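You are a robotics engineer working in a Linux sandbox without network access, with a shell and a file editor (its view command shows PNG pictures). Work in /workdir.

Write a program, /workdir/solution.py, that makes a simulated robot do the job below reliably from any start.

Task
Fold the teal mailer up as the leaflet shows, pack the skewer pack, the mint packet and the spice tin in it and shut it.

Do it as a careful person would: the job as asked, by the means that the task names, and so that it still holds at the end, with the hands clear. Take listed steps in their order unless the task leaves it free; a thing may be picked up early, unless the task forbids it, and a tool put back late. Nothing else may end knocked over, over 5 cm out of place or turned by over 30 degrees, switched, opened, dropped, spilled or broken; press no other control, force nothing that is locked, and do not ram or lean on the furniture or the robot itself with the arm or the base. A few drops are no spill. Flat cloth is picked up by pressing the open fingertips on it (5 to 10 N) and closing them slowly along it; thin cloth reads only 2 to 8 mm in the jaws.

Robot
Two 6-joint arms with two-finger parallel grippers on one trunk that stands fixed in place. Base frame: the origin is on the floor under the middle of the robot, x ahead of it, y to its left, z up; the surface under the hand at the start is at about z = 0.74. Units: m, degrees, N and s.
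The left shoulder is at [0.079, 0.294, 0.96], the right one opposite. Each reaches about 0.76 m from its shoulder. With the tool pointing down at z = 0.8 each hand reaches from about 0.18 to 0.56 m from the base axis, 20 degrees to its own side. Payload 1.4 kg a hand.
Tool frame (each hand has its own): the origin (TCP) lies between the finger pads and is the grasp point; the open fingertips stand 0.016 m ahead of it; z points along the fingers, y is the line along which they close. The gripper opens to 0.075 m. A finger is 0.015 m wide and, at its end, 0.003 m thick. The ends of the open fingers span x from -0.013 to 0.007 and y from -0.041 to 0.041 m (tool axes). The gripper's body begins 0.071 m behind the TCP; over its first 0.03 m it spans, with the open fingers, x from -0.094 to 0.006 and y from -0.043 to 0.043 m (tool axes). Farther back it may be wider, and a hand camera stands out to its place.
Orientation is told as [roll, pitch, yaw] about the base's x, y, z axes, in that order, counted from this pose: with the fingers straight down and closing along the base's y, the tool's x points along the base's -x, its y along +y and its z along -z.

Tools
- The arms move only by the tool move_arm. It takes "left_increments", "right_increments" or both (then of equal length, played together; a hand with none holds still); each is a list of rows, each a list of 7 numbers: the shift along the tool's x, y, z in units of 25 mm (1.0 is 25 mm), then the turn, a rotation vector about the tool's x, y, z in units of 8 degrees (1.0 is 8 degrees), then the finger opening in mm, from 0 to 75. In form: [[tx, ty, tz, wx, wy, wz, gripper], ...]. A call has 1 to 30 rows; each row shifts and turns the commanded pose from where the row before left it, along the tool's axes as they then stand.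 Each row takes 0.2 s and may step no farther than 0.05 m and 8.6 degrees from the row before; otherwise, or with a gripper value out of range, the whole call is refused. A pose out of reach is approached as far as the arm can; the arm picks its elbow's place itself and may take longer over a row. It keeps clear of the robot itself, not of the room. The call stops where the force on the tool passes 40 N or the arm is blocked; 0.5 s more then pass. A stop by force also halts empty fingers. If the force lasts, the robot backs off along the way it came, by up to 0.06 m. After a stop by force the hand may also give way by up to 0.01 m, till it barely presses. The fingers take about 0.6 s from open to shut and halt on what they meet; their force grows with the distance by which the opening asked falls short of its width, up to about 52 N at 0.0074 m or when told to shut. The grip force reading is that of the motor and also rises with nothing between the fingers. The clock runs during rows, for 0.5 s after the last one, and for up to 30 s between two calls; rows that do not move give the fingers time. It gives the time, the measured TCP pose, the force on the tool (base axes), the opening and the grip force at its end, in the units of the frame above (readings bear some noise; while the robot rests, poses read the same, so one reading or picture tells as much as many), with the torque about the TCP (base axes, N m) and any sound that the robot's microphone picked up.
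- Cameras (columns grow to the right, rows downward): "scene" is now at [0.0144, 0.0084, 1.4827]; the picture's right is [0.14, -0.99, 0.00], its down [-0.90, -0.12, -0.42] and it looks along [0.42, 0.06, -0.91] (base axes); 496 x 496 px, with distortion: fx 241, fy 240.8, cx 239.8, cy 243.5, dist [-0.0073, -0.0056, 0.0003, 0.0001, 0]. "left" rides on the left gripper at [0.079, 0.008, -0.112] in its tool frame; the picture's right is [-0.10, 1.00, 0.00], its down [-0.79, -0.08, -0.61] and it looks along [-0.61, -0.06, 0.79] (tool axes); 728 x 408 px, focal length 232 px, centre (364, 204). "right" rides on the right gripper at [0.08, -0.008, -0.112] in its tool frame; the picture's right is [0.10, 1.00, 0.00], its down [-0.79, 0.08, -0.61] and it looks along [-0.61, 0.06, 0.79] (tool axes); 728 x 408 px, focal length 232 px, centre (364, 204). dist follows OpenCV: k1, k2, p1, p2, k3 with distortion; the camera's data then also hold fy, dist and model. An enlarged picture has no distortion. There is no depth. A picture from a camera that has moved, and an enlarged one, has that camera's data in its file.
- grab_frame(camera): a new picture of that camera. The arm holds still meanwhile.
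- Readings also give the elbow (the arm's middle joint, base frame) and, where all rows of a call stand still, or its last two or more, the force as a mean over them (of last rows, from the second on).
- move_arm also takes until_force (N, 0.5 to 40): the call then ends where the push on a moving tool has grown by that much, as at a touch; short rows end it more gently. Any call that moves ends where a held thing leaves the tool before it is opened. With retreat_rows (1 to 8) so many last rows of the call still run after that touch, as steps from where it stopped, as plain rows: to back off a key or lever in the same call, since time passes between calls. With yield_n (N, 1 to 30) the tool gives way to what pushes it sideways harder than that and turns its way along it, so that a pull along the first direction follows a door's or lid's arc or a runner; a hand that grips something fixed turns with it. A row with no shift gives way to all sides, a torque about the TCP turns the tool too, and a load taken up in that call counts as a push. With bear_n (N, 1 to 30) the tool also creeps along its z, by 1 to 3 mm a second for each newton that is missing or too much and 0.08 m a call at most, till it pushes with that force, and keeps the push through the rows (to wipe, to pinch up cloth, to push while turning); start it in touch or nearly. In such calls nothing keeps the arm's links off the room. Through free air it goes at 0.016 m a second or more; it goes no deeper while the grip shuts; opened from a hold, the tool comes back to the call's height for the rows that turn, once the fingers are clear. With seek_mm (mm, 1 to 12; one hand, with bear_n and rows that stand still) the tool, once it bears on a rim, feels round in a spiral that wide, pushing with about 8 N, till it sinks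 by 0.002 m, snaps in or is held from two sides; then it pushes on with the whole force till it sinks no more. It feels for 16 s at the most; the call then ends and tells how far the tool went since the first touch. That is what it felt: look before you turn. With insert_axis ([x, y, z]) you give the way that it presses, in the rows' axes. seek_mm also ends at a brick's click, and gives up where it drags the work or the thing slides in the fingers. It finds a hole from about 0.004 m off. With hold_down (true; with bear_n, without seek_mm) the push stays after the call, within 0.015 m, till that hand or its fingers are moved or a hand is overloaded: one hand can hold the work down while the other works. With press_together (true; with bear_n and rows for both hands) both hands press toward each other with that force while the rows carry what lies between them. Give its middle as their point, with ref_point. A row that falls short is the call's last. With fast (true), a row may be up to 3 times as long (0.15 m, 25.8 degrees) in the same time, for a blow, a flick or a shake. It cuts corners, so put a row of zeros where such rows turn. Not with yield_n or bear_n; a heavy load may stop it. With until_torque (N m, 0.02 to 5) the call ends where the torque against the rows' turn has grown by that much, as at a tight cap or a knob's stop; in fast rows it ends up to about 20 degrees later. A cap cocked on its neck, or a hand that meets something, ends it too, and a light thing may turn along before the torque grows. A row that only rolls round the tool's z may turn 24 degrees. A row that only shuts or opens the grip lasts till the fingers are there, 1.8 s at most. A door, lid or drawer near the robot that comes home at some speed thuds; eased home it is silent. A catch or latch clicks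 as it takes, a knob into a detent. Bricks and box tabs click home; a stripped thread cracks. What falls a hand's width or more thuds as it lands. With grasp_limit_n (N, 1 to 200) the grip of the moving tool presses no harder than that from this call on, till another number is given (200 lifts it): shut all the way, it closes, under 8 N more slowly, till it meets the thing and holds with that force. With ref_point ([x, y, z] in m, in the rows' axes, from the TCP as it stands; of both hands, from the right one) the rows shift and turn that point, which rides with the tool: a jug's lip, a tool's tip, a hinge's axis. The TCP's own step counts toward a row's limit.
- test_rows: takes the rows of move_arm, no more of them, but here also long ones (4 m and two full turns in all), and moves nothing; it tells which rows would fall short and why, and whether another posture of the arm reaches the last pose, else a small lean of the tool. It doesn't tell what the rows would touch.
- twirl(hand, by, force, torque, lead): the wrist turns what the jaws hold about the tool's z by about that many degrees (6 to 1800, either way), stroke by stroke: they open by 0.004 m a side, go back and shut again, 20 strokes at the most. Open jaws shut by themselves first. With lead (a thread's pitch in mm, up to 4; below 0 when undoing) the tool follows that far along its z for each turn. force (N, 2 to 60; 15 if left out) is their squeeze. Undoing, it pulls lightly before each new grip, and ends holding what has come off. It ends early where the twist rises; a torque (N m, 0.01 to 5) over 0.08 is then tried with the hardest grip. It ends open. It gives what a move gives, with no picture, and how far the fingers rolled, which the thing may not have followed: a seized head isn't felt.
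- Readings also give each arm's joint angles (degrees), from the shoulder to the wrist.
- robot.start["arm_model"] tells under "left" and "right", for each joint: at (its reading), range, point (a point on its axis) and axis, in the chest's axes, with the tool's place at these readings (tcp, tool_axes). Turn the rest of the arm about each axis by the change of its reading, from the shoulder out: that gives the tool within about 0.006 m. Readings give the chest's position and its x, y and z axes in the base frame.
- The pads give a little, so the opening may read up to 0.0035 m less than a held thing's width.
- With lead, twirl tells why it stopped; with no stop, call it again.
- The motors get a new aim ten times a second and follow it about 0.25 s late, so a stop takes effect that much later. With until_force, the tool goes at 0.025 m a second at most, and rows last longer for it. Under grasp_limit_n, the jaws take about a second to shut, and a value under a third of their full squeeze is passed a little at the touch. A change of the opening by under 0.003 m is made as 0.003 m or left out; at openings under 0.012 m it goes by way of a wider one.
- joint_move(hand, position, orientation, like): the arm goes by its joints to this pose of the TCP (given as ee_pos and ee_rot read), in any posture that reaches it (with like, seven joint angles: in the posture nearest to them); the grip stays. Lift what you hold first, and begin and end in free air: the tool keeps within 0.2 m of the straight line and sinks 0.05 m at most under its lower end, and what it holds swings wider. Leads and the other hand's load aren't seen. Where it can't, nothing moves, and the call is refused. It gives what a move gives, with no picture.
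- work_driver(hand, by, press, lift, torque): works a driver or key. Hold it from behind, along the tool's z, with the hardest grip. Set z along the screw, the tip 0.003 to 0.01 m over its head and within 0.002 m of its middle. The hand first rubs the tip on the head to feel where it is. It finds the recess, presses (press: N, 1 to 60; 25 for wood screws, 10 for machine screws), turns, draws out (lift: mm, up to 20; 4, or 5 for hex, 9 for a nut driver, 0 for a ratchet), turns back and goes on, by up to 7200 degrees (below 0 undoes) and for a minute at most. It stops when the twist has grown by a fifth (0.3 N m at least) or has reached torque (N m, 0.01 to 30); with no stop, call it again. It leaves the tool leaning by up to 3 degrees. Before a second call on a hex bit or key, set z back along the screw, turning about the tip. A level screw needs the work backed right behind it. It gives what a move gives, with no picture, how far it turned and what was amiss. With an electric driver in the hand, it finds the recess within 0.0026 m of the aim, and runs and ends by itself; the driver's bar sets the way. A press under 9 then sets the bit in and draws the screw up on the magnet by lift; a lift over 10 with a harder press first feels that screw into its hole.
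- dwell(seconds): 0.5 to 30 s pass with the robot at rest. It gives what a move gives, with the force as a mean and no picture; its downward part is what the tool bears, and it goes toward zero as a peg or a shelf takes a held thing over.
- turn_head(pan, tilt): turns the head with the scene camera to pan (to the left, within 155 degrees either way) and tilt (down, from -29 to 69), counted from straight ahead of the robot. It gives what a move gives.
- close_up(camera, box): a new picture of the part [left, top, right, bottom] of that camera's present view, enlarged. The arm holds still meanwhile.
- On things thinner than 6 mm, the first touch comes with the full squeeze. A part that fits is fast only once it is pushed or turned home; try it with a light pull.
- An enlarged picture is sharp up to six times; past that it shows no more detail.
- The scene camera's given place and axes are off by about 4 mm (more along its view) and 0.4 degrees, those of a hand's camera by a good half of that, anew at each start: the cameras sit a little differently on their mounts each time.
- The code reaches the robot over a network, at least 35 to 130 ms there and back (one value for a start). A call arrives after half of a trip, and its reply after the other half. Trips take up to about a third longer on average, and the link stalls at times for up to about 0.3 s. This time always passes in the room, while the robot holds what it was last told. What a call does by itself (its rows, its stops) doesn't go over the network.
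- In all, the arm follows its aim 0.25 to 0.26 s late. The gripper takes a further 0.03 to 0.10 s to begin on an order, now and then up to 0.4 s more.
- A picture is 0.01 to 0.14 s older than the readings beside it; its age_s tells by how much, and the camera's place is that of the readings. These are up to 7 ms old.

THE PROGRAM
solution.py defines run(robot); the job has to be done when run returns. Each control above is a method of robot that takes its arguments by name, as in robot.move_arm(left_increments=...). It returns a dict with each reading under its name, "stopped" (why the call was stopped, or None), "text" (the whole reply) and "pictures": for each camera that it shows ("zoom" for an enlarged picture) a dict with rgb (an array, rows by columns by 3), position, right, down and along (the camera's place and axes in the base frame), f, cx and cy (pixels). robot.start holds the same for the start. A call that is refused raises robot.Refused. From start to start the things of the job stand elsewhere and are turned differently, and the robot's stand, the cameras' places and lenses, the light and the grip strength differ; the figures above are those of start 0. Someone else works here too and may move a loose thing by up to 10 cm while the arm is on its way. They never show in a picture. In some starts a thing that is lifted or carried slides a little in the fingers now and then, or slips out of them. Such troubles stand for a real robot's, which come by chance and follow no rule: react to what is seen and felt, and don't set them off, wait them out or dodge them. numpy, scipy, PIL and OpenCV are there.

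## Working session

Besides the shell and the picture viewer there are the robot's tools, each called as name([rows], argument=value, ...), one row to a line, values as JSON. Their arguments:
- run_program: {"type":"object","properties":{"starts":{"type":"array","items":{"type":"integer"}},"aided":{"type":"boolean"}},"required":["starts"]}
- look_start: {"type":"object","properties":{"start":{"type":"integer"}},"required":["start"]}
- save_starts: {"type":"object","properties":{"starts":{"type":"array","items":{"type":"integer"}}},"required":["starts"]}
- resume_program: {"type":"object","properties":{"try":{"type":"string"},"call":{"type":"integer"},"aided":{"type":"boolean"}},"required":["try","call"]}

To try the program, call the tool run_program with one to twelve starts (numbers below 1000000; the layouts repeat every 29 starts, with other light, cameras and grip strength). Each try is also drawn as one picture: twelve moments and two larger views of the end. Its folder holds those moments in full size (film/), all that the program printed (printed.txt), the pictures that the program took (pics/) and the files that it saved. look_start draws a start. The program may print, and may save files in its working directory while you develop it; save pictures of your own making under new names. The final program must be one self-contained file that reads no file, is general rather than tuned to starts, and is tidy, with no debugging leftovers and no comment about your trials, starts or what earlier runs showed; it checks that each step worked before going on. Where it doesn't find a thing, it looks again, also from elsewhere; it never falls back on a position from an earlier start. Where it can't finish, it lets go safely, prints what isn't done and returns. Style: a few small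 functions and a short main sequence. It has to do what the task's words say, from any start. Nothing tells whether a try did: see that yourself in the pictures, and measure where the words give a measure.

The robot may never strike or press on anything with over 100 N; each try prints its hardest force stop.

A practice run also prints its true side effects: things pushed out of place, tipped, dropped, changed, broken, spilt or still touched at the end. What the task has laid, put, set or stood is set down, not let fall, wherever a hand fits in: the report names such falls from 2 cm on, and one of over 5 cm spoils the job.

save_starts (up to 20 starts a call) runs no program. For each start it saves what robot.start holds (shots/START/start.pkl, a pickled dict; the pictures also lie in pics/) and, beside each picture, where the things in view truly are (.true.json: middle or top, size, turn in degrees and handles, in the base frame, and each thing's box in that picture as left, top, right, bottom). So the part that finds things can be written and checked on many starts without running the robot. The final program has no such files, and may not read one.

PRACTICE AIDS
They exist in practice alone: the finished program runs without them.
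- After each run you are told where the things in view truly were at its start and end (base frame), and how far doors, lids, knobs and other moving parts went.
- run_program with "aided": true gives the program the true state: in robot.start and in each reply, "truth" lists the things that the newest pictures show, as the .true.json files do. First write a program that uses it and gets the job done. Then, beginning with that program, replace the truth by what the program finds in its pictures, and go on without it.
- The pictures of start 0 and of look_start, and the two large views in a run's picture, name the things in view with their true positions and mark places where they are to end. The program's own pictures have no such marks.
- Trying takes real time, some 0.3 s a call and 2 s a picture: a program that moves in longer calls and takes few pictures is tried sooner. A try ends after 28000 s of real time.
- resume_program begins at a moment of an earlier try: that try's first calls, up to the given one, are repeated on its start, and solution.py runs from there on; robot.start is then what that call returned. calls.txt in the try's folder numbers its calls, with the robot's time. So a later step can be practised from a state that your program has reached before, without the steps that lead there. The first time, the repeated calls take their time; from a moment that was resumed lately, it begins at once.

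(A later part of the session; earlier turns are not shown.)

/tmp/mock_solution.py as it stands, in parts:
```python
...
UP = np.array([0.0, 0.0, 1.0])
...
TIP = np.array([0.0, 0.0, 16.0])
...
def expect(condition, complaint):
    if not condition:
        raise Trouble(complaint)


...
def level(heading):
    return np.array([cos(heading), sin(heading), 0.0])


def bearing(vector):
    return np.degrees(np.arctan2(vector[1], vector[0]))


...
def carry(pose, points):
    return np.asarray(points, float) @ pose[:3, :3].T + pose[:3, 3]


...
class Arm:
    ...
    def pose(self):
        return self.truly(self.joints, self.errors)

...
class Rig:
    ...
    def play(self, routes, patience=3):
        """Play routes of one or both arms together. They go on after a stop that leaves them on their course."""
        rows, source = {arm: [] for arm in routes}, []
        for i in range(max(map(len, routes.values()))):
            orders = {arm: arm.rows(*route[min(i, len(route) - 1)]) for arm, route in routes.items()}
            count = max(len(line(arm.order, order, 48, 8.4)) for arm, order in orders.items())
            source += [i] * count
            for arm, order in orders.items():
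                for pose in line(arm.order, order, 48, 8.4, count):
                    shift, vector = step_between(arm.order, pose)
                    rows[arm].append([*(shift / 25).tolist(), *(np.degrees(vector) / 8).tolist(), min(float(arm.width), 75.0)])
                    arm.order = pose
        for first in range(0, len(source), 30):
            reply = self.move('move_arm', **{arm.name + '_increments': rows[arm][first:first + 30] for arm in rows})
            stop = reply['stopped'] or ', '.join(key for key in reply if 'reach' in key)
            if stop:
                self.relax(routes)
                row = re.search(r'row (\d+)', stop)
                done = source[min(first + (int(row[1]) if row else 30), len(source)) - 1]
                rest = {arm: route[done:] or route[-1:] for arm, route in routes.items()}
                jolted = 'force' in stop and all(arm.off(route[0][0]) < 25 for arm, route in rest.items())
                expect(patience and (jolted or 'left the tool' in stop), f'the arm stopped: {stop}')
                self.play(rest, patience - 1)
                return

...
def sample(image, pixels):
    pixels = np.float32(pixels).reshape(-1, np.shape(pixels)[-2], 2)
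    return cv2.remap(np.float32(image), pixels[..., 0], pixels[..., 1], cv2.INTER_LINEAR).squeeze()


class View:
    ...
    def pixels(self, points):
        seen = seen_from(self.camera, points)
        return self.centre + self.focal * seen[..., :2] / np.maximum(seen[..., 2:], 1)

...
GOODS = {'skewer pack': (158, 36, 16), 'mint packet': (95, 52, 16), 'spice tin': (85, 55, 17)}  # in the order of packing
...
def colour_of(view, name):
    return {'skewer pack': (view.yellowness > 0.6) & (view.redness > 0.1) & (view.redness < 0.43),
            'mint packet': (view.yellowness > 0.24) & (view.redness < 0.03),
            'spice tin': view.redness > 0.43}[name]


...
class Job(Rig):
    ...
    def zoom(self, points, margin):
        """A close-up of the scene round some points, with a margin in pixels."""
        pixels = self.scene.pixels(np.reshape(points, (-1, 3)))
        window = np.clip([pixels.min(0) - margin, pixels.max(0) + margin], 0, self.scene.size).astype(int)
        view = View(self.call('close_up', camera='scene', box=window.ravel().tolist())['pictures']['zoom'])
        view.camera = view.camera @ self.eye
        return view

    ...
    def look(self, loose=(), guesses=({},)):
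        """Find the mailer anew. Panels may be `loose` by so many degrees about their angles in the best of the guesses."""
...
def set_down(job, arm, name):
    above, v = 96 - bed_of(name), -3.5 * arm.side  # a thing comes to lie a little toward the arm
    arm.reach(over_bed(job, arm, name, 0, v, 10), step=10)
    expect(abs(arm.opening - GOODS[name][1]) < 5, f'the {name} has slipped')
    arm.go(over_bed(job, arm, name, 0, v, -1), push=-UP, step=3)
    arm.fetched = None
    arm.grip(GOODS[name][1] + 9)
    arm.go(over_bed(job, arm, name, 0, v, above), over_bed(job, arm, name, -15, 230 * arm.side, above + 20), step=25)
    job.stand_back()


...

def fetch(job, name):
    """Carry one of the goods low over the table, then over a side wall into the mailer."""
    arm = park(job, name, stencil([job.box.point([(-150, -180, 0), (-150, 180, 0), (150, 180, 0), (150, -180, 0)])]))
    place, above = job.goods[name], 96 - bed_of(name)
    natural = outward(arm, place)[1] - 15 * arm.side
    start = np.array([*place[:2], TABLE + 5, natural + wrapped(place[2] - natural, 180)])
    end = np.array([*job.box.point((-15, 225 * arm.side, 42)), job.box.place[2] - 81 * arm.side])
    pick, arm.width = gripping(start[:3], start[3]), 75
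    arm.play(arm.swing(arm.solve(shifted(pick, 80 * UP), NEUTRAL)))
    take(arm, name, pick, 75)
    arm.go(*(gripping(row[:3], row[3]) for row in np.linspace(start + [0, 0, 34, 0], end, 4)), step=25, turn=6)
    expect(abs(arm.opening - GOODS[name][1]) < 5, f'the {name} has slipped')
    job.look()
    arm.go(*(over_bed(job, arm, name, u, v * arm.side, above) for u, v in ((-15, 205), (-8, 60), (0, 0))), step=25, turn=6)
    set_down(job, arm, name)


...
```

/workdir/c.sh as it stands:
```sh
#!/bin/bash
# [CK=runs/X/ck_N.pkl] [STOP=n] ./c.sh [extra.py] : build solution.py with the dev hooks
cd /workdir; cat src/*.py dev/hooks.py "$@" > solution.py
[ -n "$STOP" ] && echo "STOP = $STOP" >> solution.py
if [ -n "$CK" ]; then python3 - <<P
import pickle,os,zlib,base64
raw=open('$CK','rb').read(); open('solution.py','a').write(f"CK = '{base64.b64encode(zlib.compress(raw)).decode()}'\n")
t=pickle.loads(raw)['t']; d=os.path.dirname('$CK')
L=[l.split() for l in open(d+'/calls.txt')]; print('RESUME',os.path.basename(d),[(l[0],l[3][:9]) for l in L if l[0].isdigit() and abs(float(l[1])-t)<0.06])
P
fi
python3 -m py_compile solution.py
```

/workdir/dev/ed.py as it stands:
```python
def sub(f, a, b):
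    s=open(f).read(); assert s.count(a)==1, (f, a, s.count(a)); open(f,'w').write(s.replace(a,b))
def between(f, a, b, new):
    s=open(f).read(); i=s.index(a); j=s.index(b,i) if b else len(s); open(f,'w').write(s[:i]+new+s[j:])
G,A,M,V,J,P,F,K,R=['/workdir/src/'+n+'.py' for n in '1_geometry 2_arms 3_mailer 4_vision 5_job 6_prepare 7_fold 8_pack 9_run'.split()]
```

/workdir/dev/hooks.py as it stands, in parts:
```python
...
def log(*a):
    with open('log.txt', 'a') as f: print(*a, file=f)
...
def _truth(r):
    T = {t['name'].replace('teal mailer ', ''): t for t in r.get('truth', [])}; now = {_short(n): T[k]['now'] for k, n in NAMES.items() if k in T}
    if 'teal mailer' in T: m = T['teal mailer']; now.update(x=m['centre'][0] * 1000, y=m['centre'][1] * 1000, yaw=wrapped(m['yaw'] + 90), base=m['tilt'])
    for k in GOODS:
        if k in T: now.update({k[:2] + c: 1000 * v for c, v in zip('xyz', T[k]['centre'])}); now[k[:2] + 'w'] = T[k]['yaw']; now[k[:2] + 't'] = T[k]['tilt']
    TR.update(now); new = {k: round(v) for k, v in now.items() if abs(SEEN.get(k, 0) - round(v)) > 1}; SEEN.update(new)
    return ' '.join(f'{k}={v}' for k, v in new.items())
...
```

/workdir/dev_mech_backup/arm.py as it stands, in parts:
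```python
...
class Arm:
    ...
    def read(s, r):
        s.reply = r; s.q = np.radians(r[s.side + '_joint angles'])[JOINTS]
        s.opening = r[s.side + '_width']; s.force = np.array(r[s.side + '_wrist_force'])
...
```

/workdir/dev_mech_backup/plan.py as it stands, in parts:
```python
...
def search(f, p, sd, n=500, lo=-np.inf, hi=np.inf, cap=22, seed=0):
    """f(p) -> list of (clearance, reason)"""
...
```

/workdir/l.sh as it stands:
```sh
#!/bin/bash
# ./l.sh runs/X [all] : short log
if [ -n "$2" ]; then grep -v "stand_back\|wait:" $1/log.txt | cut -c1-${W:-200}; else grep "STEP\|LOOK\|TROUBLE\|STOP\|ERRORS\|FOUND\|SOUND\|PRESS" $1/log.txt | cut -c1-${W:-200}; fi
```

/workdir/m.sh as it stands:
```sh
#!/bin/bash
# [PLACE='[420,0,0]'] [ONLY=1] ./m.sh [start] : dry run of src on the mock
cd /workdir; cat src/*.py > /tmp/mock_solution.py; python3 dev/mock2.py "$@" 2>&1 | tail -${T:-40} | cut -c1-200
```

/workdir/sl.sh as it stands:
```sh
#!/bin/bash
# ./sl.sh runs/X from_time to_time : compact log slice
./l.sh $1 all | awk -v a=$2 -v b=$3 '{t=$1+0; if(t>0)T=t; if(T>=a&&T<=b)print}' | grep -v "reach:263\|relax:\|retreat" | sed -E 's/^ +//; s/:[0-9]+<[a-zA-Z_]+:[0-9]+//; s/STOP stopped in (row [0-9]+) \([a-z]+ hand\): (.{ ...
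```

```bash
cd /workdir && W=170 ./sl.sh runs/090_start5 775 835 | cut -c1-190; echo; W=170 ./sl.sh runs/090_start5 930 1010 | cut -c1-190; echo; W=170 ./sl.sh runs/090_start18 855 880| cut -c1-190
```

```text
776 in_place R p-57,-408,5 e1,-3,0 w36 F0,1,3 | skx=429 sky=-446 skw=137
782 fetch R p-17,-229,40 e-2,-4,-2 w36 F-8,-1,0 | x=437 y=11 yaw=-4 sky=-174 skz=782 skw=-96
782 LOOK fetch [431.1  11.9  -3.7] d-6,1,0 front=91 back=88 lFE=90 lBE=90 lW=11 lO=89 lT=90(80) lI=90(99) rFE=90 rBE=90 rO=89 rT=90(93) rI=90(86) | skx=427
785 fetch R p2,-2,101 e2,-2,0 w36 F-8,-7,-1 | x=440 y=43 yaw=-8 skx=447 sky=62 skz=832 skw=-100 skt=9
788 reach R p9,9,27 e9,6,9 w35 F2,0,4 q39,49,82,30,82,-41 sent40,51,84,29,83,-41 | x=443 y=51 yaw=-11 skx=455 sky=70 skz=791 skt=26
788 reach R p8,7,22 e8,4,4 w35 F4,2,5 | skx=453 sky=68 skz=786
789 reach R p6,7,22 e6,4,4 w35 F8,3,8 |
790 reach R p6,8,22 e6,4,4 w35 F7,2,7 |
791 reach R p6,8,22 e6,5,4 w35 F4,-1,7 |
792 reach R p6,8,22 e6,5,4 w35 F3,0,8 |
793 reach R p6,8,22 e6,4,4 w35 F3,-1,8 |
794 reach R p5,8,21 e5,4,3 w35 F3,1,9 |
795 set_down R p6,9,21 e6,5,14 w35 F1,-1,13 |
796 in_place R p3,6,10 e3,2,3 w45 F1,0,2 | skx=450 sky=64 skz=751 skw=-102 skt=0  STOP the force on the tool 
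802 set_down R p-27,-237,116 e-12,-7,-5 w45 F8,2,0 | x=440 skx=444 sky=62 skw=-105
808 LOOK lies_in_box [434.5  51.3 -11.2] d-6,1,0 front=91 back=89 lFE=90 lBE=90 lW=11 lO=89 lT=90(80) lI=91(99) rFE=90 rBE=90 rO=87 rT=90(93) rI=90
TROUBLE the skewer pack does not lie in the middle check_packed:1532
811 in_place L p-380,422,217 e0,2,-2 w14 F-5,-6,-2 |
813 ease L p-383,416,257 e-2,-3,-3 w14 F-1,-7,-5 |
817 in_place R p-181,-631,221 e-5,9,2 w59 F1,-2,-3 |
819 ease R p-179,-629,251 e-3,9,-7 w59 F-4,5,-4 |
822 LOOK lies_in_box [434.4  51.3 -11.2] d-6,1,0 front=91 back=89 lFE=90 lBE=90 lW=11 lO=89 lT=90(80) lI=91(99) rFE=90 rBE=90 rO=87 rT=90(93) rI=90(86) | 
824 LOOK bring [434.4  51.3 -11.2] d-6,1,0 front=91 back=89 lFE=90 lBE=90 lW=11 lO=89 lT=90(80) lI=91(99) rFE=90 rBE=90 rO=87 rT=90(93) rI=90(86) | 
824 LOOK bring [434.4  51.3 -11.2] d-6,1,0 front=91 back=89 lFE=90 lBE=90 lW=11 lO=89 lT=90(80) lI=91(99) rFE=90 rBE=90 rO=87 rT=90(93) rI=90(86) | 
831 haul L p-71,112,141 e5,-1,4 w40 F-2,1,2 |
832 haul L p-62,24,105 e-3,-2,-3 w40 F-8,4,0 |
833 reach L p-62,11,75 e-2,0,-1 w40 F1,1,2 |
834 reach L p-57,10,76 e3,-1,-1 w40 F-5,4,1 |
835 reach L p-61,10,75 e-1,-1,-1 w40 F-4,2,0 |

933 fetch L p11,503,83 e4,-3,-2 w75 F-9,-6,-1 |
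934 reach L p6,501,23 e0,-5,-4 w75 F0,0,4 |
935 reach L p10,506,25 e4,0,-2 w75 F7,3,-1 |
936 reach L p4,504,24 e-3,-2,-3 w75 F10,5,-4 |
937 reach L p7,507,29 e1,1,2 w75 F0,-1,-4 |
938 reach L p8,510,10 e2,3,5 w75 F1,0,4 |
939 reach L p5,503,3 e-2,-3,-2 w75 F-9,-3,2 |
940 reach L p5,506,6 e-1,0,1 w75 F0,-2,-5 |
942 in_place L p6,507,8 e0,1,3 w54 F1,0,0 |
945 fetch L p4,438,43 e19,213,1 w25 F0,0,0 q-22,38,97,38,73,-58 sent9,33,106,39,71,-71 | spw=-21  STOP stopped in row 5 (left hand): the held thing left 
950 fetch L p-17,222,38 e-2,-3,-4 w0 F-7,0,1 |
TROUBLE the spice tin has slipped fetch
952 in_place L p-18,222,38 e-3,-3,-4 w14 F-9,1,1 |
954 ease L p-13,241,86 e5,2,6 w14 F-2,-1,-3 |
958 in_place R p-278,-553,227 e0,0,0 w59 F-1,0,0 |
960 ease R p-277,-550,263 e1,-1,-4 w59 F-3,5,-4 |
966 LOOK lies_in_box [430.3   0.3  -1.4] d-2,1,0 front=91 back=90 lFE=90 lBE=90 lW=11 lO=89 lT=90(80) lI=90(100) rFE=90 rBE=90 rO=89 rT=91 rI=90(87
TROUBLE the spice tin is not in the mailer check_packed:1529
969 in_place L p-300,532,223 e0,3,4 w28 F3,6,2 |
971 ease L p-302,529,254 e0,0,-5 w28 F-1,-7,-5 |
975 in_place R p-277,-551,213 e2,0,-5 w73 F1,-1,1 |
977 ease R p-276,-547,256 e3,0,-2 w73 F-4,5,-5 |
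981 LOOK lies_in_box [430.3   0.3  -1.4] d-2,1,0 front=91 back=90 lFE=90 lBE=90 lW=11 lO=89 lT=90(80) lI=90(100) rFE=90 rBE=90 rO=89 rT=91 rI=90(87) | 
985 fetch L p1,498,80 e-5,-8,-5 w75 F-9,-6,-2 |
986 reach L p4,499,25 e-2,-7,-2 w75 F1,1,3 |
987 reach L p11,506,27 e4,0,0 w75 F9,4,-3 |
988 reach L p8,508,28 e2,2,1 w75 F6,2,-4 |
989 reach L p8,504,28 e2,-1,1 w75 F9,6,-2 |
989 reach L p6,505,28 e0,0,1 w75 F-5,-5,2 |
991 reach L p8,507,7 e1,2,2 w75 F2,0,4 |
992 reach L p8,504,4 e1,-1,-1 w75 F8,5,-4 |
992 reach L p7,507,5 e1,2,0 w75 F3,1,-4 |
995 in_place L p4,505,5 e-2,0,0 w55 F0,-1,0 | spx=450 spy=504
998 fetch L p0,417,41 e15,192,-1 w37 F1,0,0 q-19,36,101,36,73,-56 sent8,33,105,40,71,-71 | spx=453 spy=490 spw=-30  STOP stopped in row 6 (left hand): th
1002 fetch L p-20,228,39 e-5,3,-3 w0 F-7,1,1 |
TROUBLE the spice tin has slipped fetch
1004 in_place L p-20,228,40 e-5,3,-2 w14 F-8,2,1 |
1006 ease L p-17,238,86 e0,0,6 w14 F0,-2,-3 |
1010 in_place R p-282,-550,213 e0,0,0 w73 F0,0,0 |

855 reach R p33,-413,7 e1,-1,2 w75 F0,-2,4 |
856 reach R p32,-412,3 e0,0,-2 w75 F-1,0,3 |
856 reach R p28,-410,5 e-3,2,0 w75 F8,-4,-2 |
857 reach R p30,-410,6 e-1,1,1 w75 F-9,2,2 |
858 reach R p34,-412,6 e3,0,1 w75 F-7,2,2 |
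859 reach R p35,-412,8 e4,-1,3 w75 F5,-3,-3 |
859 reach R p33,-411,5 e1,0,0 w75 F6,-4,-3 |
862 in_place R p32,-412,5 e1,0,0 w35 F6,-3,1 |
865 fetch R p15,-356,40 e30,-131,-2 w0 F0,-1,-1 q-12,33,105,35,71,-70 sent8,26,114,31,70,-72 | skx=460 sky=-412  STOP stopped in row 5 (right hand): the 
869 fetch R p-18,-223,41 e-3,2,-1 w0 F8,0,-3 |
TROUBLE the skewer pack has slipped fetch
871 in_place L p-273,528,221 e0,0,0 w14 F-1,1,0 |
873 ease L p-273,525,263 e-1,-4,2 w14 F0,-1,-4 |
877 in_place R p-18,-223,42 e-3,2,0 w14 F6,0,-3 |
879 ease R p-23,-237,78 e-6,2,-1 w14 F-1,2,-4 |
```

```bash
cd /workdir && grep -an -B7 "out of reach" runs/090_start9/log.txt | cut -c1-220;  grep -an -B7 "out of reach" runs/090_start26/log.txt | cut -c1-220; grep -an -B7 "missed the mint" runs/090_start26/log.txt | cut -c1-200; grep -an -B9 "not lie in" runs/090_start19/log.txt | cut -c1-200; grep -n "^GOODS" -A3 src/*.py
```

```text
376-  618 relax:384<press_home:1390 |
377-  619 relax:388<press_home:1390 R p2,-35,1 e-5,-1,-4 w0 F4,1,13 |
378-  620 press_home:1390<lock_side:1404 L p15,101,13 e-3,-2,-5 w15 F-4,7,20 |
379-  622 ease:285<unpin:1125 R p9,-35,7 e1,-1,2 w0 F1,0,0 | front=88 back=88 lT=82 lI=98 x=443 y=-5 SOUND click, click
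380-  623 relax:384<ease:285 |
381-  624 relax:384<ease:285 |
382-  625 relax:388<ease:285 L p17,97,14 e-1,-6,-4 w15 F7,-3,12 |
383:TROUBLE the arm stopped: right hand out of reach, approached as far as the arm can ease:285<unpin:1125
587-  940 in_place:347<wait:351 | lW=159
588-  942 follow:314<push_flap:1251 L p28,128,125 e0,0,-2 w0 F-8,-2,2 | lW=94
589-  943 push_flap:1252<fold_wing:1575 L p33,188,146 e6,0,-1 w0 F-6,-3,0 |
590-  944 ease:285<let_go:300 R p24,-62,215 e0,0,-1 w2 F0,-1,4 |
591-  946 let_go:301<fold_wing:1576 R p24,-62,216 e0,0,0 w36 F1,-1,1 |
592-  946 relax:384<let_go:301 |
593-  947 relax:384<let_go:301 |
594:TROUBLE the arm stopped: right hand out of reach, approached as far as the arm can let_go:301<fold_wing:1576
460-  750 reach:267<take:1461 L p55,420,16 e4,1,11 w75 F4,2,14 |
461-  751 reach:267<take:1461 L p56,420,16 e5,1,11 w75 F3,2,14 q-18,47,88,35,72,-56 sent-18,50,90,31,74,-58 |
462-  752 reach:267<take:1461 L p56,420,16 e5,1,11 w75 F3,3,13 q-18,47,88,35,72,-56 sent-18,50,90,31,74,-58 |
463-  752 reach:267<take:1461 L p56,420,16 e5,1,11 w75 F4,4,14 q-18,47,88,35,72,-56 sent-17,50,90,31,74,-58 |
464-  753 reach:267<take:1461 L p56,420,16 e5,1,11 w75 F2,5,15 q-18,47,88,35,72,-56 sent-17,50,90,31,74,-58 |
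465-  754 reach:267<take:1461 L p57,420,16 e6,1,11 w75 F0,2,16 q-18,47,88,35,72,-56 sent-17,50,90,31,74,-58 |
466-  760 in_place:347<grip:297 L p56,412,17 e5,-7,12 w0 F-1,0,14 | mix=502 miy=375
467:TROUBLE the fingers missed the mint packet take:1464<fetch:1496
480-  793 fetch:1497<pack:1522 R p-18,-224,41 e-3,1,-1 w35 F-8,0,0 | skx=416 sky=-227 skz=786 skw=80
481-793 LOOK fetch:1499<pack:1522 [426.8  -8.2   0.6] d-7,-11,1 front=91 back=88 lFE=90 lBE=90 lW=11 lO=89 lT=90(86) lI=90(93) rFE=90 rBE=90 rO=89 rT=89(93) rI=90(86) | 
482-  796 fetch:1500<pack:1522 R p-2,0,100 e-2,0,-1 w35 F-8,-7,-1 | skx=428 sky=-4 skz=841 skw=83 skt=9
483-  798 reach:257<set_down:1469 R p0,3,18 e0,-1,0 w35 F2,-1,3 | skx=430 skz=760
484-  800 set_down:1471<fetch:1501 R p-2,2,11 e-2,-1,4 w35 F-1,-2,8 | skz=754
485-  801 in_place:347<grip:297 R p0,4,11 e0,0,4 w45 F2,-1,7 | x=431 skx=428 skz=751 skw=81 skt=0
486-  805 set_down:1474<fetch:1501 R p-16,-229,121 e-1,1,0 w45 F8,2,0 | skx=426
487-  810 stand_back:832<set_down:1475 L p-273,519,223 e1,0,4 w0 F0,1,-2 R p-286,-514,220 e0,3,0 w45 F1,1,-4 |
488-810 LOOK lies_in_box:1480<check_packed:1528 [426.7  -8.5   0.1] d-3,-11,0 front=91 back=90 lFE=90 lBE=90 lW=11 lO=89 lT=90(86) lI=90(93) rFE=90 rBE=90 rO=88 rT=89(93) rI=90(86) | 
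489:TROUBLE the skewer pack does not lie in the middle check_packed:1532
src/4_vision.py:214:GOODS = {'skewer pack': (158, 36, 16), 'mint packet': (95, 52, 16), 'spice tin': (85, 55, 17)}  # in the order of packing
src/4_vision.py-215-HIDDEN = 215  # nearer than this, the robot's own body may hide part of a thing
src/4_vision.py-216-
src/4_vision.py-217-
```

```bash
cd /workdir && sed -n '1,70p;210,300p' src/4_vision.py; cat src/5_job.py | sed -n 1,110p
```

```text
# ---------------------------------------------------------------- pictures

CELL = 4.0
CHART = np.stack(np.meshgrid(np.arange(100, 900, CELL), np.arange(-760, 760, CELL), TABLE, indexing='ij'), -1)[:, :, 0]


def cells(points):
    """(column, row) of points on the chart of the table."""
    return ((np.asarray(points)[..., :2] - CHART[0, 0, :2]) / CELL)[..., ::-1]


def stencil(polygons):
    chart = np.zeros(CHART.shape[:2], np.uint8)
    for polygon in polygons:
        cv2.fillPoly(chart, [np.int32(8 * cells(polygon))], 1, shift=3)
    return chart


def sample(image, pixels):
    pixels = np.float32(pixels).reshape(-1, np.shape(pixels)[-2], 2)
    return cv2.remap(np.float32(image), pixels[..., 0], pixels[..., 1], cv2.INTER_LINEAR).squeeze()


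class View:
    """A picture, its camera, and the edges in it where teal meets wood or the brown cut edge of the card."""

    def __init__(self, picture):
        axes = np.array([picture['right'], picture['down'], picture['along']]).T
        self.camera = frame(1000 * np.array(picture['position']), turning(turn_of(axes)))
        self.focal, self.centre = picture['f'], np.array([picture['cx'], picture['cy']]) - 0.5
        self.size = picture['rgb'].shape[1::-1]
        red, green, blue = np.moveaxis(np.log(cv2.GaussianBlur(np.float32(picture['rgb']), (0, 0), 0.7) + 8), -1, 0)
        self.redness, self.yellowness, self.tealness = red - green, green - blue, blue - red
        self.teal = (self.tealness > 0.22) & (self.redness < -0.15)
        self.wood = (self.yellowness > 0.22) & (self.redness > 0.08)
        self.edges, self.normals = np.hsplit(np.vstack([self.find_edges(np.float32(picture['rgb']) @ [1, 0, -1]), self.find_cuts()]), 2)

    def find_edges(self, warmth):
        """Points where teal meets something warm, with their outward normals."""
        face = np.uint8(self.teal)
        rows, columns = np.nonzero(face > cv2.erode(face, cv2.getStructuringElement(cv2.MORPH_CROSS, (3, 3))))
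        rows, columns = np.r_[0, 0, rows], np.r_[0, 0, columns]
        slope = np.stack(np.gradient(cv2.GaussianBlur(self.tealness, (0, 0), 1.2))[::-1], -1)[rows, columns]
        edges, normals = np.c_[columns, rows], -slope / (np.linalg.norm(slope, axis=1, keepdims=True) + 1e-6)
        warm = np.min([sample(self.tealness, edges + out * normals) for out in (1.8, 3.3)], 0) < -0.3
        warm &= sample(self.tealness, edges + 5 * normals) < 0.1
        outs = np.arange(-1.25, 4, 0.5)
        rise = np.diff([sample(warmth, edges + out * normals) for out in outs], axis=0).clip(0.01) ** 2
        edges = edges + normals * ((outs[1:] - 0.25) @ rise / rise.sum(0))[:, None]
        return np.c_[edges, normals][warm]

    def find_cuts(self):
        """Both flanks of the thin brown lines that the card's cut edges draw on teal."""
        dy, dx = np.gradient(cv2.GaussianBlur(self.tealness, (0, 0), 1.5))
        (dyy, dxy), dxx = np.gradient(dy), np.gradient(dx, axis=1)
        across = np.arctan2(*(cv2.GaussianBlur(part, (0, 0), 2) for part in (2 * dxy, dxx - dyy))) / 2
        bend = (dxx + dyy) / 2 + np.hypot((dxx - dyy) / 2, dxy)
        off = -(dx * np.cos(across) + dy * np.sin(across)) / np.maximum(bend, 0.025)
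        found = (bend > 0.025) & (np.abs(off) < 0.5)
        found[0, :2] = True
        normals = np.c_[np.cos(across[found]), np.sin(across[found])]
        middles = np.argwhere(found)[:, ::-1] + off[found, None] * normals
        flanks = np.min([sample(self.tealness, middles + out * normals) for out in (-4.5, 4.5)], 0)
        cut = flanks > np.maximum(0.2, sample(self.tealness, middles) + 0.2)
        return np.vstack([np.c_[middles - way * self.focal / 560, way][cut] for way in (normals, -normals)])

    def pixels(self, points):
        seen = seen_from(self.camera, points)
        return self.centre + self.focal * seen[..., :2] / np.maximum(seen[..., 2:], 1)
    edge = np.median(CHART[top.argmax(0)[top.any(0)], 0, 0]) + 8
    return (cv2.morphologyEx(np.uint8(top), cv2.MORPH_CLOSE, np.ones((21, 21))) > 0) & (CHART[..., 0] > edge), edge


GOODS = {'skewer pack': (158, 36, 16), 'mint packet': (95, 52, 16), 'spice tin': (85, 55, 17)}  # in the order of packing
HIDDEN = 215  # nearer than this, the robot's own body may hide part of a thing


def colour_of(view, name):
    return {'skewer pack': (view.yellowness > 0.6) & (view.redness > 0.1) & (view.redness < 0.43),
            'mint packet': (view.yellowness > 0.24) & (view.redness < 0.03),
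            'spice tin': view.redness > 0.43}[name]


def outline_of(name, place, margin=0):
    half = np.array(GOODS[name][:2]) / 2 + margin
    return carry(frame([*place[:2], 0], turning(np.radians(place[2]) * UP)), [(*half * way, 0) for way in ((1, 1), (-1, 1), (-1, -1), (1, -1))])


def find_good(view, name, height=0):
    """Places (x, y, heading) of patches that have the colour and size of one of the goods, lying `height` over the table."""
    length, width, thickness = GOODS[name]
    mask = cv2.morphologyEx(np.uint8(colour_of(view, name)), cv2.MORPH_OPEN, np.ones((3, 3)))
    mask = np.uint8(binary_fill_holes(cv2.morphologyEx(mask, cv2.MORPH_CLOSE, np.ones((7, 7)))))
    mask = cv2.morphologyEx(mask, cv2.MORPH_OPEN, cv2.getStructuringElement(cv2.MORPH_ELLIPSE, (1 + 2 * int(view.focal / 110),) * 2))
    for contour in sorted(cv2.findContours(mask, cv2.RETR_EXTERNAL, cv2.CHAIN_APPROX_NONE)[0], key=cv2.contourArea, reverse=True):
        spots = view.spots(contour[:, 0], height + thickness / 2)[:, :2]
        centre, sides, heading = cv2.minAreaRect(np.float32(spots))
        least = (25, 20) if spots[:, 0].min() < HIDDEN else (length - 11, width - 11)
        if least[0] < max(sides) < length + 19 and least[1] < min(sides) < width + 19:
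            yield np.array([*centre, heading + 90 * (sides[1] > sides[0])])


# ---------------------------------------------------------------- looking

LOOKS = [((300, 170, 200), (-20, 5, 0)), ((420, 150, 140), (-60, 25, 30)), ((410, 150, 140), (-90, 15, 0)),
         ((450, 220, 140), (0, 35, 0)), ((500, 150, 140), (-45, 45, -60)), ((420, 190, 140), (-65, 50, -90)),
         ((340, 150, 140), (-85, 50, -60)), ((430, 240, 110), (-90, 8, -90)), ((320, 190, 160), (-20, 15, -70)),
         ((330, 200, 140), (-40, 10, 75)), ((540, 200, 150), (-30, 40, 0)), ((480, 130, 110), (-80, 44, -20))]


class Job(Rig):
    """The rig, and what it has last seen of the table, the mailer and the goods."""

    def __init__(self, robot):
        super().__init__(robot)
        self.box, self.goods, self.unpacked = None, {}, list(GOODS)
        self.scene, self.eye, self.table, self.edge = None, None, None, None

    def picture(self, camera):
        return View(self.call('grab_frame', camera=camera)['pictures'][camera])

    def zoom(self, points, margin):
        """A close-up of the scene round some points, with a margin in pixels."""
        pixels = self.scene.pixels(np.reshape(points, (-1, 3)))
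        window = np.clip([pixels.min(0) - margin, pixels.max(0) + margin], 0, self.scene.size).astype(int)
        view = View(self.call('close_up', camera='scene', box=window.ravel().tolist())['pictures']['zoom'])
        view.camera = view.camera @ self.eye
        return view

    def overview(self):
        return self.zoom([(x, y, TABLE) for x in (200, 800) for y in (-620, 620)], 0)

    def close_view(self):
        return self.zoom(np.vstack([self.box.corners(name) for name in PANELS]), 15)

    def look(self, loose=(), guesses=({},)):
        """Find the mailer anew. Panels may be `loose` by so many degrees about their angles in the best of the guesses."""
        loose = {**{name: 2 for name, angle in self.box.angles.items() if angle}, **dict(loose)}
        for attempt in range(4):
            view, before = self.overview() if attempt == 2 else self.close_view(), self.box
            turns = range(-30, 31, 6) if attempt < 2 else range(0, 360, 6)
            self.box = max((find_mailer(view, before.bent(guess), loose, turns) for guess in guesses), key=partial(likeness, view))
            if np.linalg.norm(self.box.place[:2] - before.place[:2]) < 30 and share_seen(view, self.box) > 0.35:
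                return self.box
        raise Trouble('the mailer is not to be made out')

    def guess(self, loose, states):
        """Look, trying rows of angles for the loose panels."""
        return self.look(loose, [dict(zip(loose, state)) for state in states])

    def stand_back(self):
        """Swing both arms out of the scene camera's sight."""
        self.play({arm: arm.swing(np.radians([-68, 5, 100, 75, 90, 0])) for arm in self.arms})

    def stand_by(self):
        """Both hands to their waiting places beside the mailer."""
        self.play({arm: arm.route(self.box.hand((-40, 215 * arm.side, 140), sided(arm.side, -60, 42, -75)), width=0) for arm in self.arms})

    def find(self, name):
        """Where one of the goods lies on the table: seen close, else in the whole scene, else by a hand's camera."""
        def views():
            if name in self.goods:
                yield self.zoom([*self.goods[name][:2], TABLE], 50)
            yield self.overview()
            self.stand_back()
            yield self.overview()
            for arm in self.arms:
                arm.go(tool(np.array([330, 380 * arm.side, 960]), *leaning(0, 0, 0)))
                yield self.from_hand(arm)
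                self.stand_back()

        table = cv2.dilate(np.uint8(self.table), np.ones((21, 21)))
        for view in views():
            for place in find_good(view, name):
                if (table & stencil([outline_of(name, place)])).any():
                    self.goods[name] = place
                    return place
        self.goods.pop(name, None)
        raise Trouble(f'the {name} is not to be found')

    def from_hand(self, arm):
        self.wait(0.5)
        view = self.picture(arm.name)
        view.camera = arm.pose @ arm.mount
        return view


def survey(job):
    """Find the flat blank and the table, and with the blank's known size the scene camera's true distance."""
    job.call('turn_head', pan=0, tilt=61)
    job.stand_back()
    job.scene, job.eye = job.picture('scene'), np.eye(4)
    job.box = find_mailer(job.overview(), Mailer([450, 0, 0]), {}, range(0, 360, 6))
    job.look()
    view = job.close_view()
    given = view.camera

    def state(numbers):
        view.camera = given @ nudge([0, 0, numbers[3], 0, 0, 0])
        return job.box.moved(numbers[:3])

    numbers = align(view, state, [*job.box.place, 0], [5, 5, 1, 6], (3, 2, 2))[0]
    job.box, job.eye = state(numbers), np.linalg.inv(given) @ view.camera
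    job.table, job.edge = table_top(job.overview(), job.box)


def calibrate_arms(job):
    """Look at the blank with both hands' cameras from many poses, to learn where the hands truly are."""
    box, shots = job.look(), {arm: [] for arm in job.arms}
    for (x, y, height), lean in LOOKS:
```

```bash
cd /workdir && python3 - <<'E'
exec(open('dev/ed.py').read())
sub(V,'''def colour_of(view, name):
    return {'skewer pack': (view.yellowness > 0.6) & (view.redness > 0.1) & (view.redness < 0.43),
            'mint packet': (view.yellowness > 0.24) & (view.redness < 0.03),
            'spice tin': view.redness > 0.43}[name]
''','''def patches_of(view, name):
    """The solid patches of a picture that have the colour of one of the goods."""
    mask = {'skewer pack': (view.yellowness > 0.6) & (view.redness > 0.1) & (view.redness < 0.43),
            'mint packet': (view.yellowness > 0.24) & (view.redness < 0.03),
            'spice tin': view.redness > 0.43}[name]
    mask = cv2.morphologyEx(np.uint8(mask), cv2.MORPH_OPEN, np.ones((3, 3)))
    mask = np.uint8(binary_fill_holes(cv2.morphologyEx(mask, cv2.MORPH_CLOSE, np.ones((7, 7)))))
    return cv2.morphologyEx(mask, cv2.MORPH_OPEN, cv2.getStructuringElement(cv2.MORPH_ELLIPSE, (1 + 2 * int(view.focal / 110),) * 2))
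''')
sub(V,'''    mask = cv2.morphologyEx(np.uint8(colour_of(view, name)), cv2.MORPH_OPEN, np.ones((3, 3)))
    mask = np.uint8(binary_fill_holes(cv2.morphologyEx(mask, cv2.MORPH_CLOSE, np.ones((7, 7)))))
    mask = cv2.morphologyEx(mask, cv2.MORPH_OPEN, cv2.getStructuringElement(cv2.MORPH_ELLIPSE, (1 + 2 * int(view.focal / 110),) * 2))
    for contour in sorted(cv2.findContours(mask, cv2.RETR_EXTERNAL, cv2.CHAIN_APPROX_NONE)[0], key=cv2.contourArea, reverse=True):
''','''    contours = cv2.findContours(patches_of(view, name), cv2.RETR_EXTERNAL, cv2.CHAIN_APPROX_NONE)[0]
    for contour in sorted(contours, key=cv2.contourArea, reverse=True):
''')
sub(K,'''def fetch(job, name):''','''def off_grip(job, arm, name):
    """How much farther a carried thing's leading end stands out of the grip than half its length."""
    length, _, thickness = GOODS[name]
    ahead, heading = np.arange(length), level(bearing(arm.pose[:3, 2]))
    points = carry(arm.pose, TIP) + (thickness - 5) * UP + np.outer(ahead, heading)
    view = job.zoom(points, 25)
    return ahead[sample(patches_of(view, name), view.pixels(points)) > 0.5].max(initial=0) - length / 2


def fetch(job, name):''')
sub(K,'''    expect(abs(arm.opening - GOODS[name][1]) < 5, f'the {name} has slipped')
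    job.look()
''','''    expect(abs(arm.opening - GOODS[name][1]) < 5 and abs(off_grip(job, arm, name)) < 14, f'the {name} has slipped')
    job.look()
''')
sub(A,"jolted = 'force' in stop and all(","jolted = re.search('force|reach', stop) and all(")
E
grep -n "colour_of" src/*.py dev/mock2.py | cut -c1-120
cat > dev/x_off.py <<'E'

_off = off_grip
def off_grip(job, arm, name):
    o = _off(job, arm, name); k = name[:2]; _truth(job.last)
    t = (np.array([TR.get(k + 'x', 0), TR.get(k + 'y', 0)]) + job.box.place[:2] - [TR.get('x', 0), TR.get('y', 0)] - carry(arm.pose, TIP)[:2]) @ level(bearing(arm.pose[:3, 2]))[:2]
    log('OFFGRIP', name, o, round(t), 'call', getattr(job.last, 'n', '')); return 0
E
grep -n "lies_in_box\|check_lid\|find_good" dev/mock2.py | cut -c1-200
```

```text
(no output)
```

```bash
cd /workdir && sed -n 30,140p dev/mock2.py | cut -c1-240
```

```text
                for nme, panel in PANELS.items():
                    Y = seen_from(box.frame(nme), X); Y = Y[abs(Y[:, 2] - 1.5) < 5]
                    if len(Y) and panel.covers(Y).any(): note(f'hit {nme}', abs(Y[panel.covers(Y), 2] - 1.5).min(), 5, a.name + ' ' + k + f' {box.angles[nme]:.0f}' + (str(box.local(X).min(0).round())+str(box.local(X).max(0).round())+str(rou
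def play(g, routes):
    n = max(map(len, routes.values())); key = where()
    for i in sorted({*range(0, n, 2), n - 1}):
        st = {a: routes[a][min(i, len(routes[a]) - 1)] if a in routes else a.stay()[0] for a in g.arms}
        box = globals().get('TRUE', [None])[0]
        for q, _, _ in st.values():
            if q.tobytes() in TRACE and box is not None: box = TRUE[0] = box.bent(TRACE[q.tobytes()])
        os.environ.get('FAST') or _check(g, st, box, key)
    return _play(g, routes)
Rig.play = play
_solve = Arm.solve; _bent = Mailer.bent
def bent(box, angles): BENT[0] = angles; return _bent(box, angles)
Mailer.bent = bent
def solve(a, T, q, *k, **kw):
    try: q = _solve(a, T, q, *k, **kw)
    except Trouble:
        if not (k or kw): print('UNREACHABLE', where(), a.name, T[:3, 3].round(), T[:3, 2].round(2), np.degrees(q).round())
        raise
    if sys._getframe(1).f_code.co_name == 'follow' and BENT[0]: TRACE[q.tobytes()] = BENT[0]
    BENT[0] = None
    turned = np.degrees(np.linalg.norm(step_between(a.forward(q)[0], T)[1])); key = (where(), 'leaned')
    if turned > 3 and turned > worst.get(key, (0,))[0] and not (k or kw): worst[key] = (turned, a.name + str(np.degrees(q).round()))
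    return q
Arm.solve = solve
class Robot:
    Refused = RuntimeError
    def __init__(s):
        s.start = pickle.load(open(f'/workdir/shots/{n}/start.pkl', 'rb')); T = {}
        for c in ('scene', 'left', 'right'):
            for t in json.load(open(f'/workdir/shots/{n}/pics/000_{c}.true.json'))['things']: T[t['name']] = t
        s.things = T; s.r = dict(s.start); s.t = 0; s.rig = Rig(s)
        s.q = {a: a.joints for a in s.rig.arms}; s.qc = dict(s.q); s.cmd = {a: a.order for a in s.rig.arms}
    def move_arm(s, **kw):
        for a in s.rig.arms:
            h = a.name
            for r in kw.get(h + '_increments', []):
                assert np.linalg.norm(r[:3]) <= 2 and np.linalg.norm(r[3:6]) <= 8.6 / 8 and 0 <= r[6] <= 75, r
                s.cmd[a] = s.cmd[a] @ nudge(np.r_[np.array(r[:3]) * 25, np.radians(np.array(r[3:6]) * 8)])
                lim = a.limits.copy(); a.limits = lim + np.radians([[-3],[3]])
                try: s.qc[a] = _solve(a, s.cmd[a], s.qc[a], 2)
                except Trouble: print('MOCK short', h, s.cmd[a][:3, 3])
                a.limits = lim
                s.q[a] = np.clip(s.q[a], s.qc[a] - FRICTION[0], s.qc[a] - FRICTION[1]); s.r[h + '_width'] = max(r[6], 2.5) / 1000
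            F = a.forward(s.q[a])[0]; s.r[h + '_ee_pos'] = list(F[:3, 3] / 1000); s.r[h + '_ee_rot'] = list(Rotation.from_matrix(F[:3, :3] * [-1, 1, -1]).as_euler('xyz', degrees=True))
            s.r[h + '_joint angles'] = list(np.insert(np.degrees(s.q[a]), 2, 0))
        s.t += 0.6 + 0.2 * max(len(kw.get(h + '_increments', [])) for h in ('left', 'right')); s.r['time_s'] = round(s.t, 1); s.r['heard'] = os.environ.get('SOUND','click, click')
        return dict(s.r)
    def dwell(s, seconds): s.t += seconds; return dict(s.r)
    def joint_move(s, **kw): return dict(s.r)
    def turn_head(s, **kw): return dict(s.r)
    def grab_frame(s, camera): return {'pictures': {camera: s.start['pictures'][camera]}}
    def close_up(s, camera, box): return {'pictures': {'zoom': s.start['pictures'][camera]}}
if os.path.exists('log.txt'): os.remove('log.txt')
r = Robot()
if os.path.exists('/workdir/dev/mockhooks.py') and 'Job' in globals(): exec(open('/workdir/dev/mockhooks.py').read())
try: run(r)
finally:
    G = {}
    for (k, kind), (d, what) in worst.items():
        if kind.startswith('hit') and os.environ.get('NOHIT'): continue
        if kind.startswith('hit') and 'finger' in what and not os.environ.get('ALL') and not k.startswith(('stand_', 'over_wall', 'unpin', 'check_')): continue
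        G.setdefault((k.split(':')[0], kind, what.split('[')[0] if kind == 'leaned' else ' '.join(what.split()[:2])), []).append((d, k.split(':')[1].split('<')[0] + ('<' + k.split('<')[1] if k.split(':')[0] in ('pin', 'push_flap') else ''),
    for (f, kind, w), L in G.items(): print(f, kind, round((max if kind == 'leaned' else min)(L)[0]), L[0][2], 'at', ','.join(sorted({l[1] for l in L})))
    pickle.dump(LOW, open('/tmp/low.pkl', 'wb'))
print('mock ok', round(r.t), 's')
```

```bash
cd /workdir && echo "off_grip = lambda *a: 0" >> dev/mockhooks.py && FAST=1 ./m.sh 0 | grep -v "body 90\|finger 90" | tail -8; ./c.sh dev/x_off.py; python3 -c "import ast;ast.parse(open('solution.py').read())"
```

```text
0 edge 204 at [425.   0.   0.] skew>[ 340. -400.] mint>[385. 415.] spic>[280. 490.] s3/380/362
The mailer is folded, packed and shut.
fold_front_wall leaned 11 right[ 16.  81.  44.  85.  27. -56.] at 1191,1193
mock ok 888 s
```

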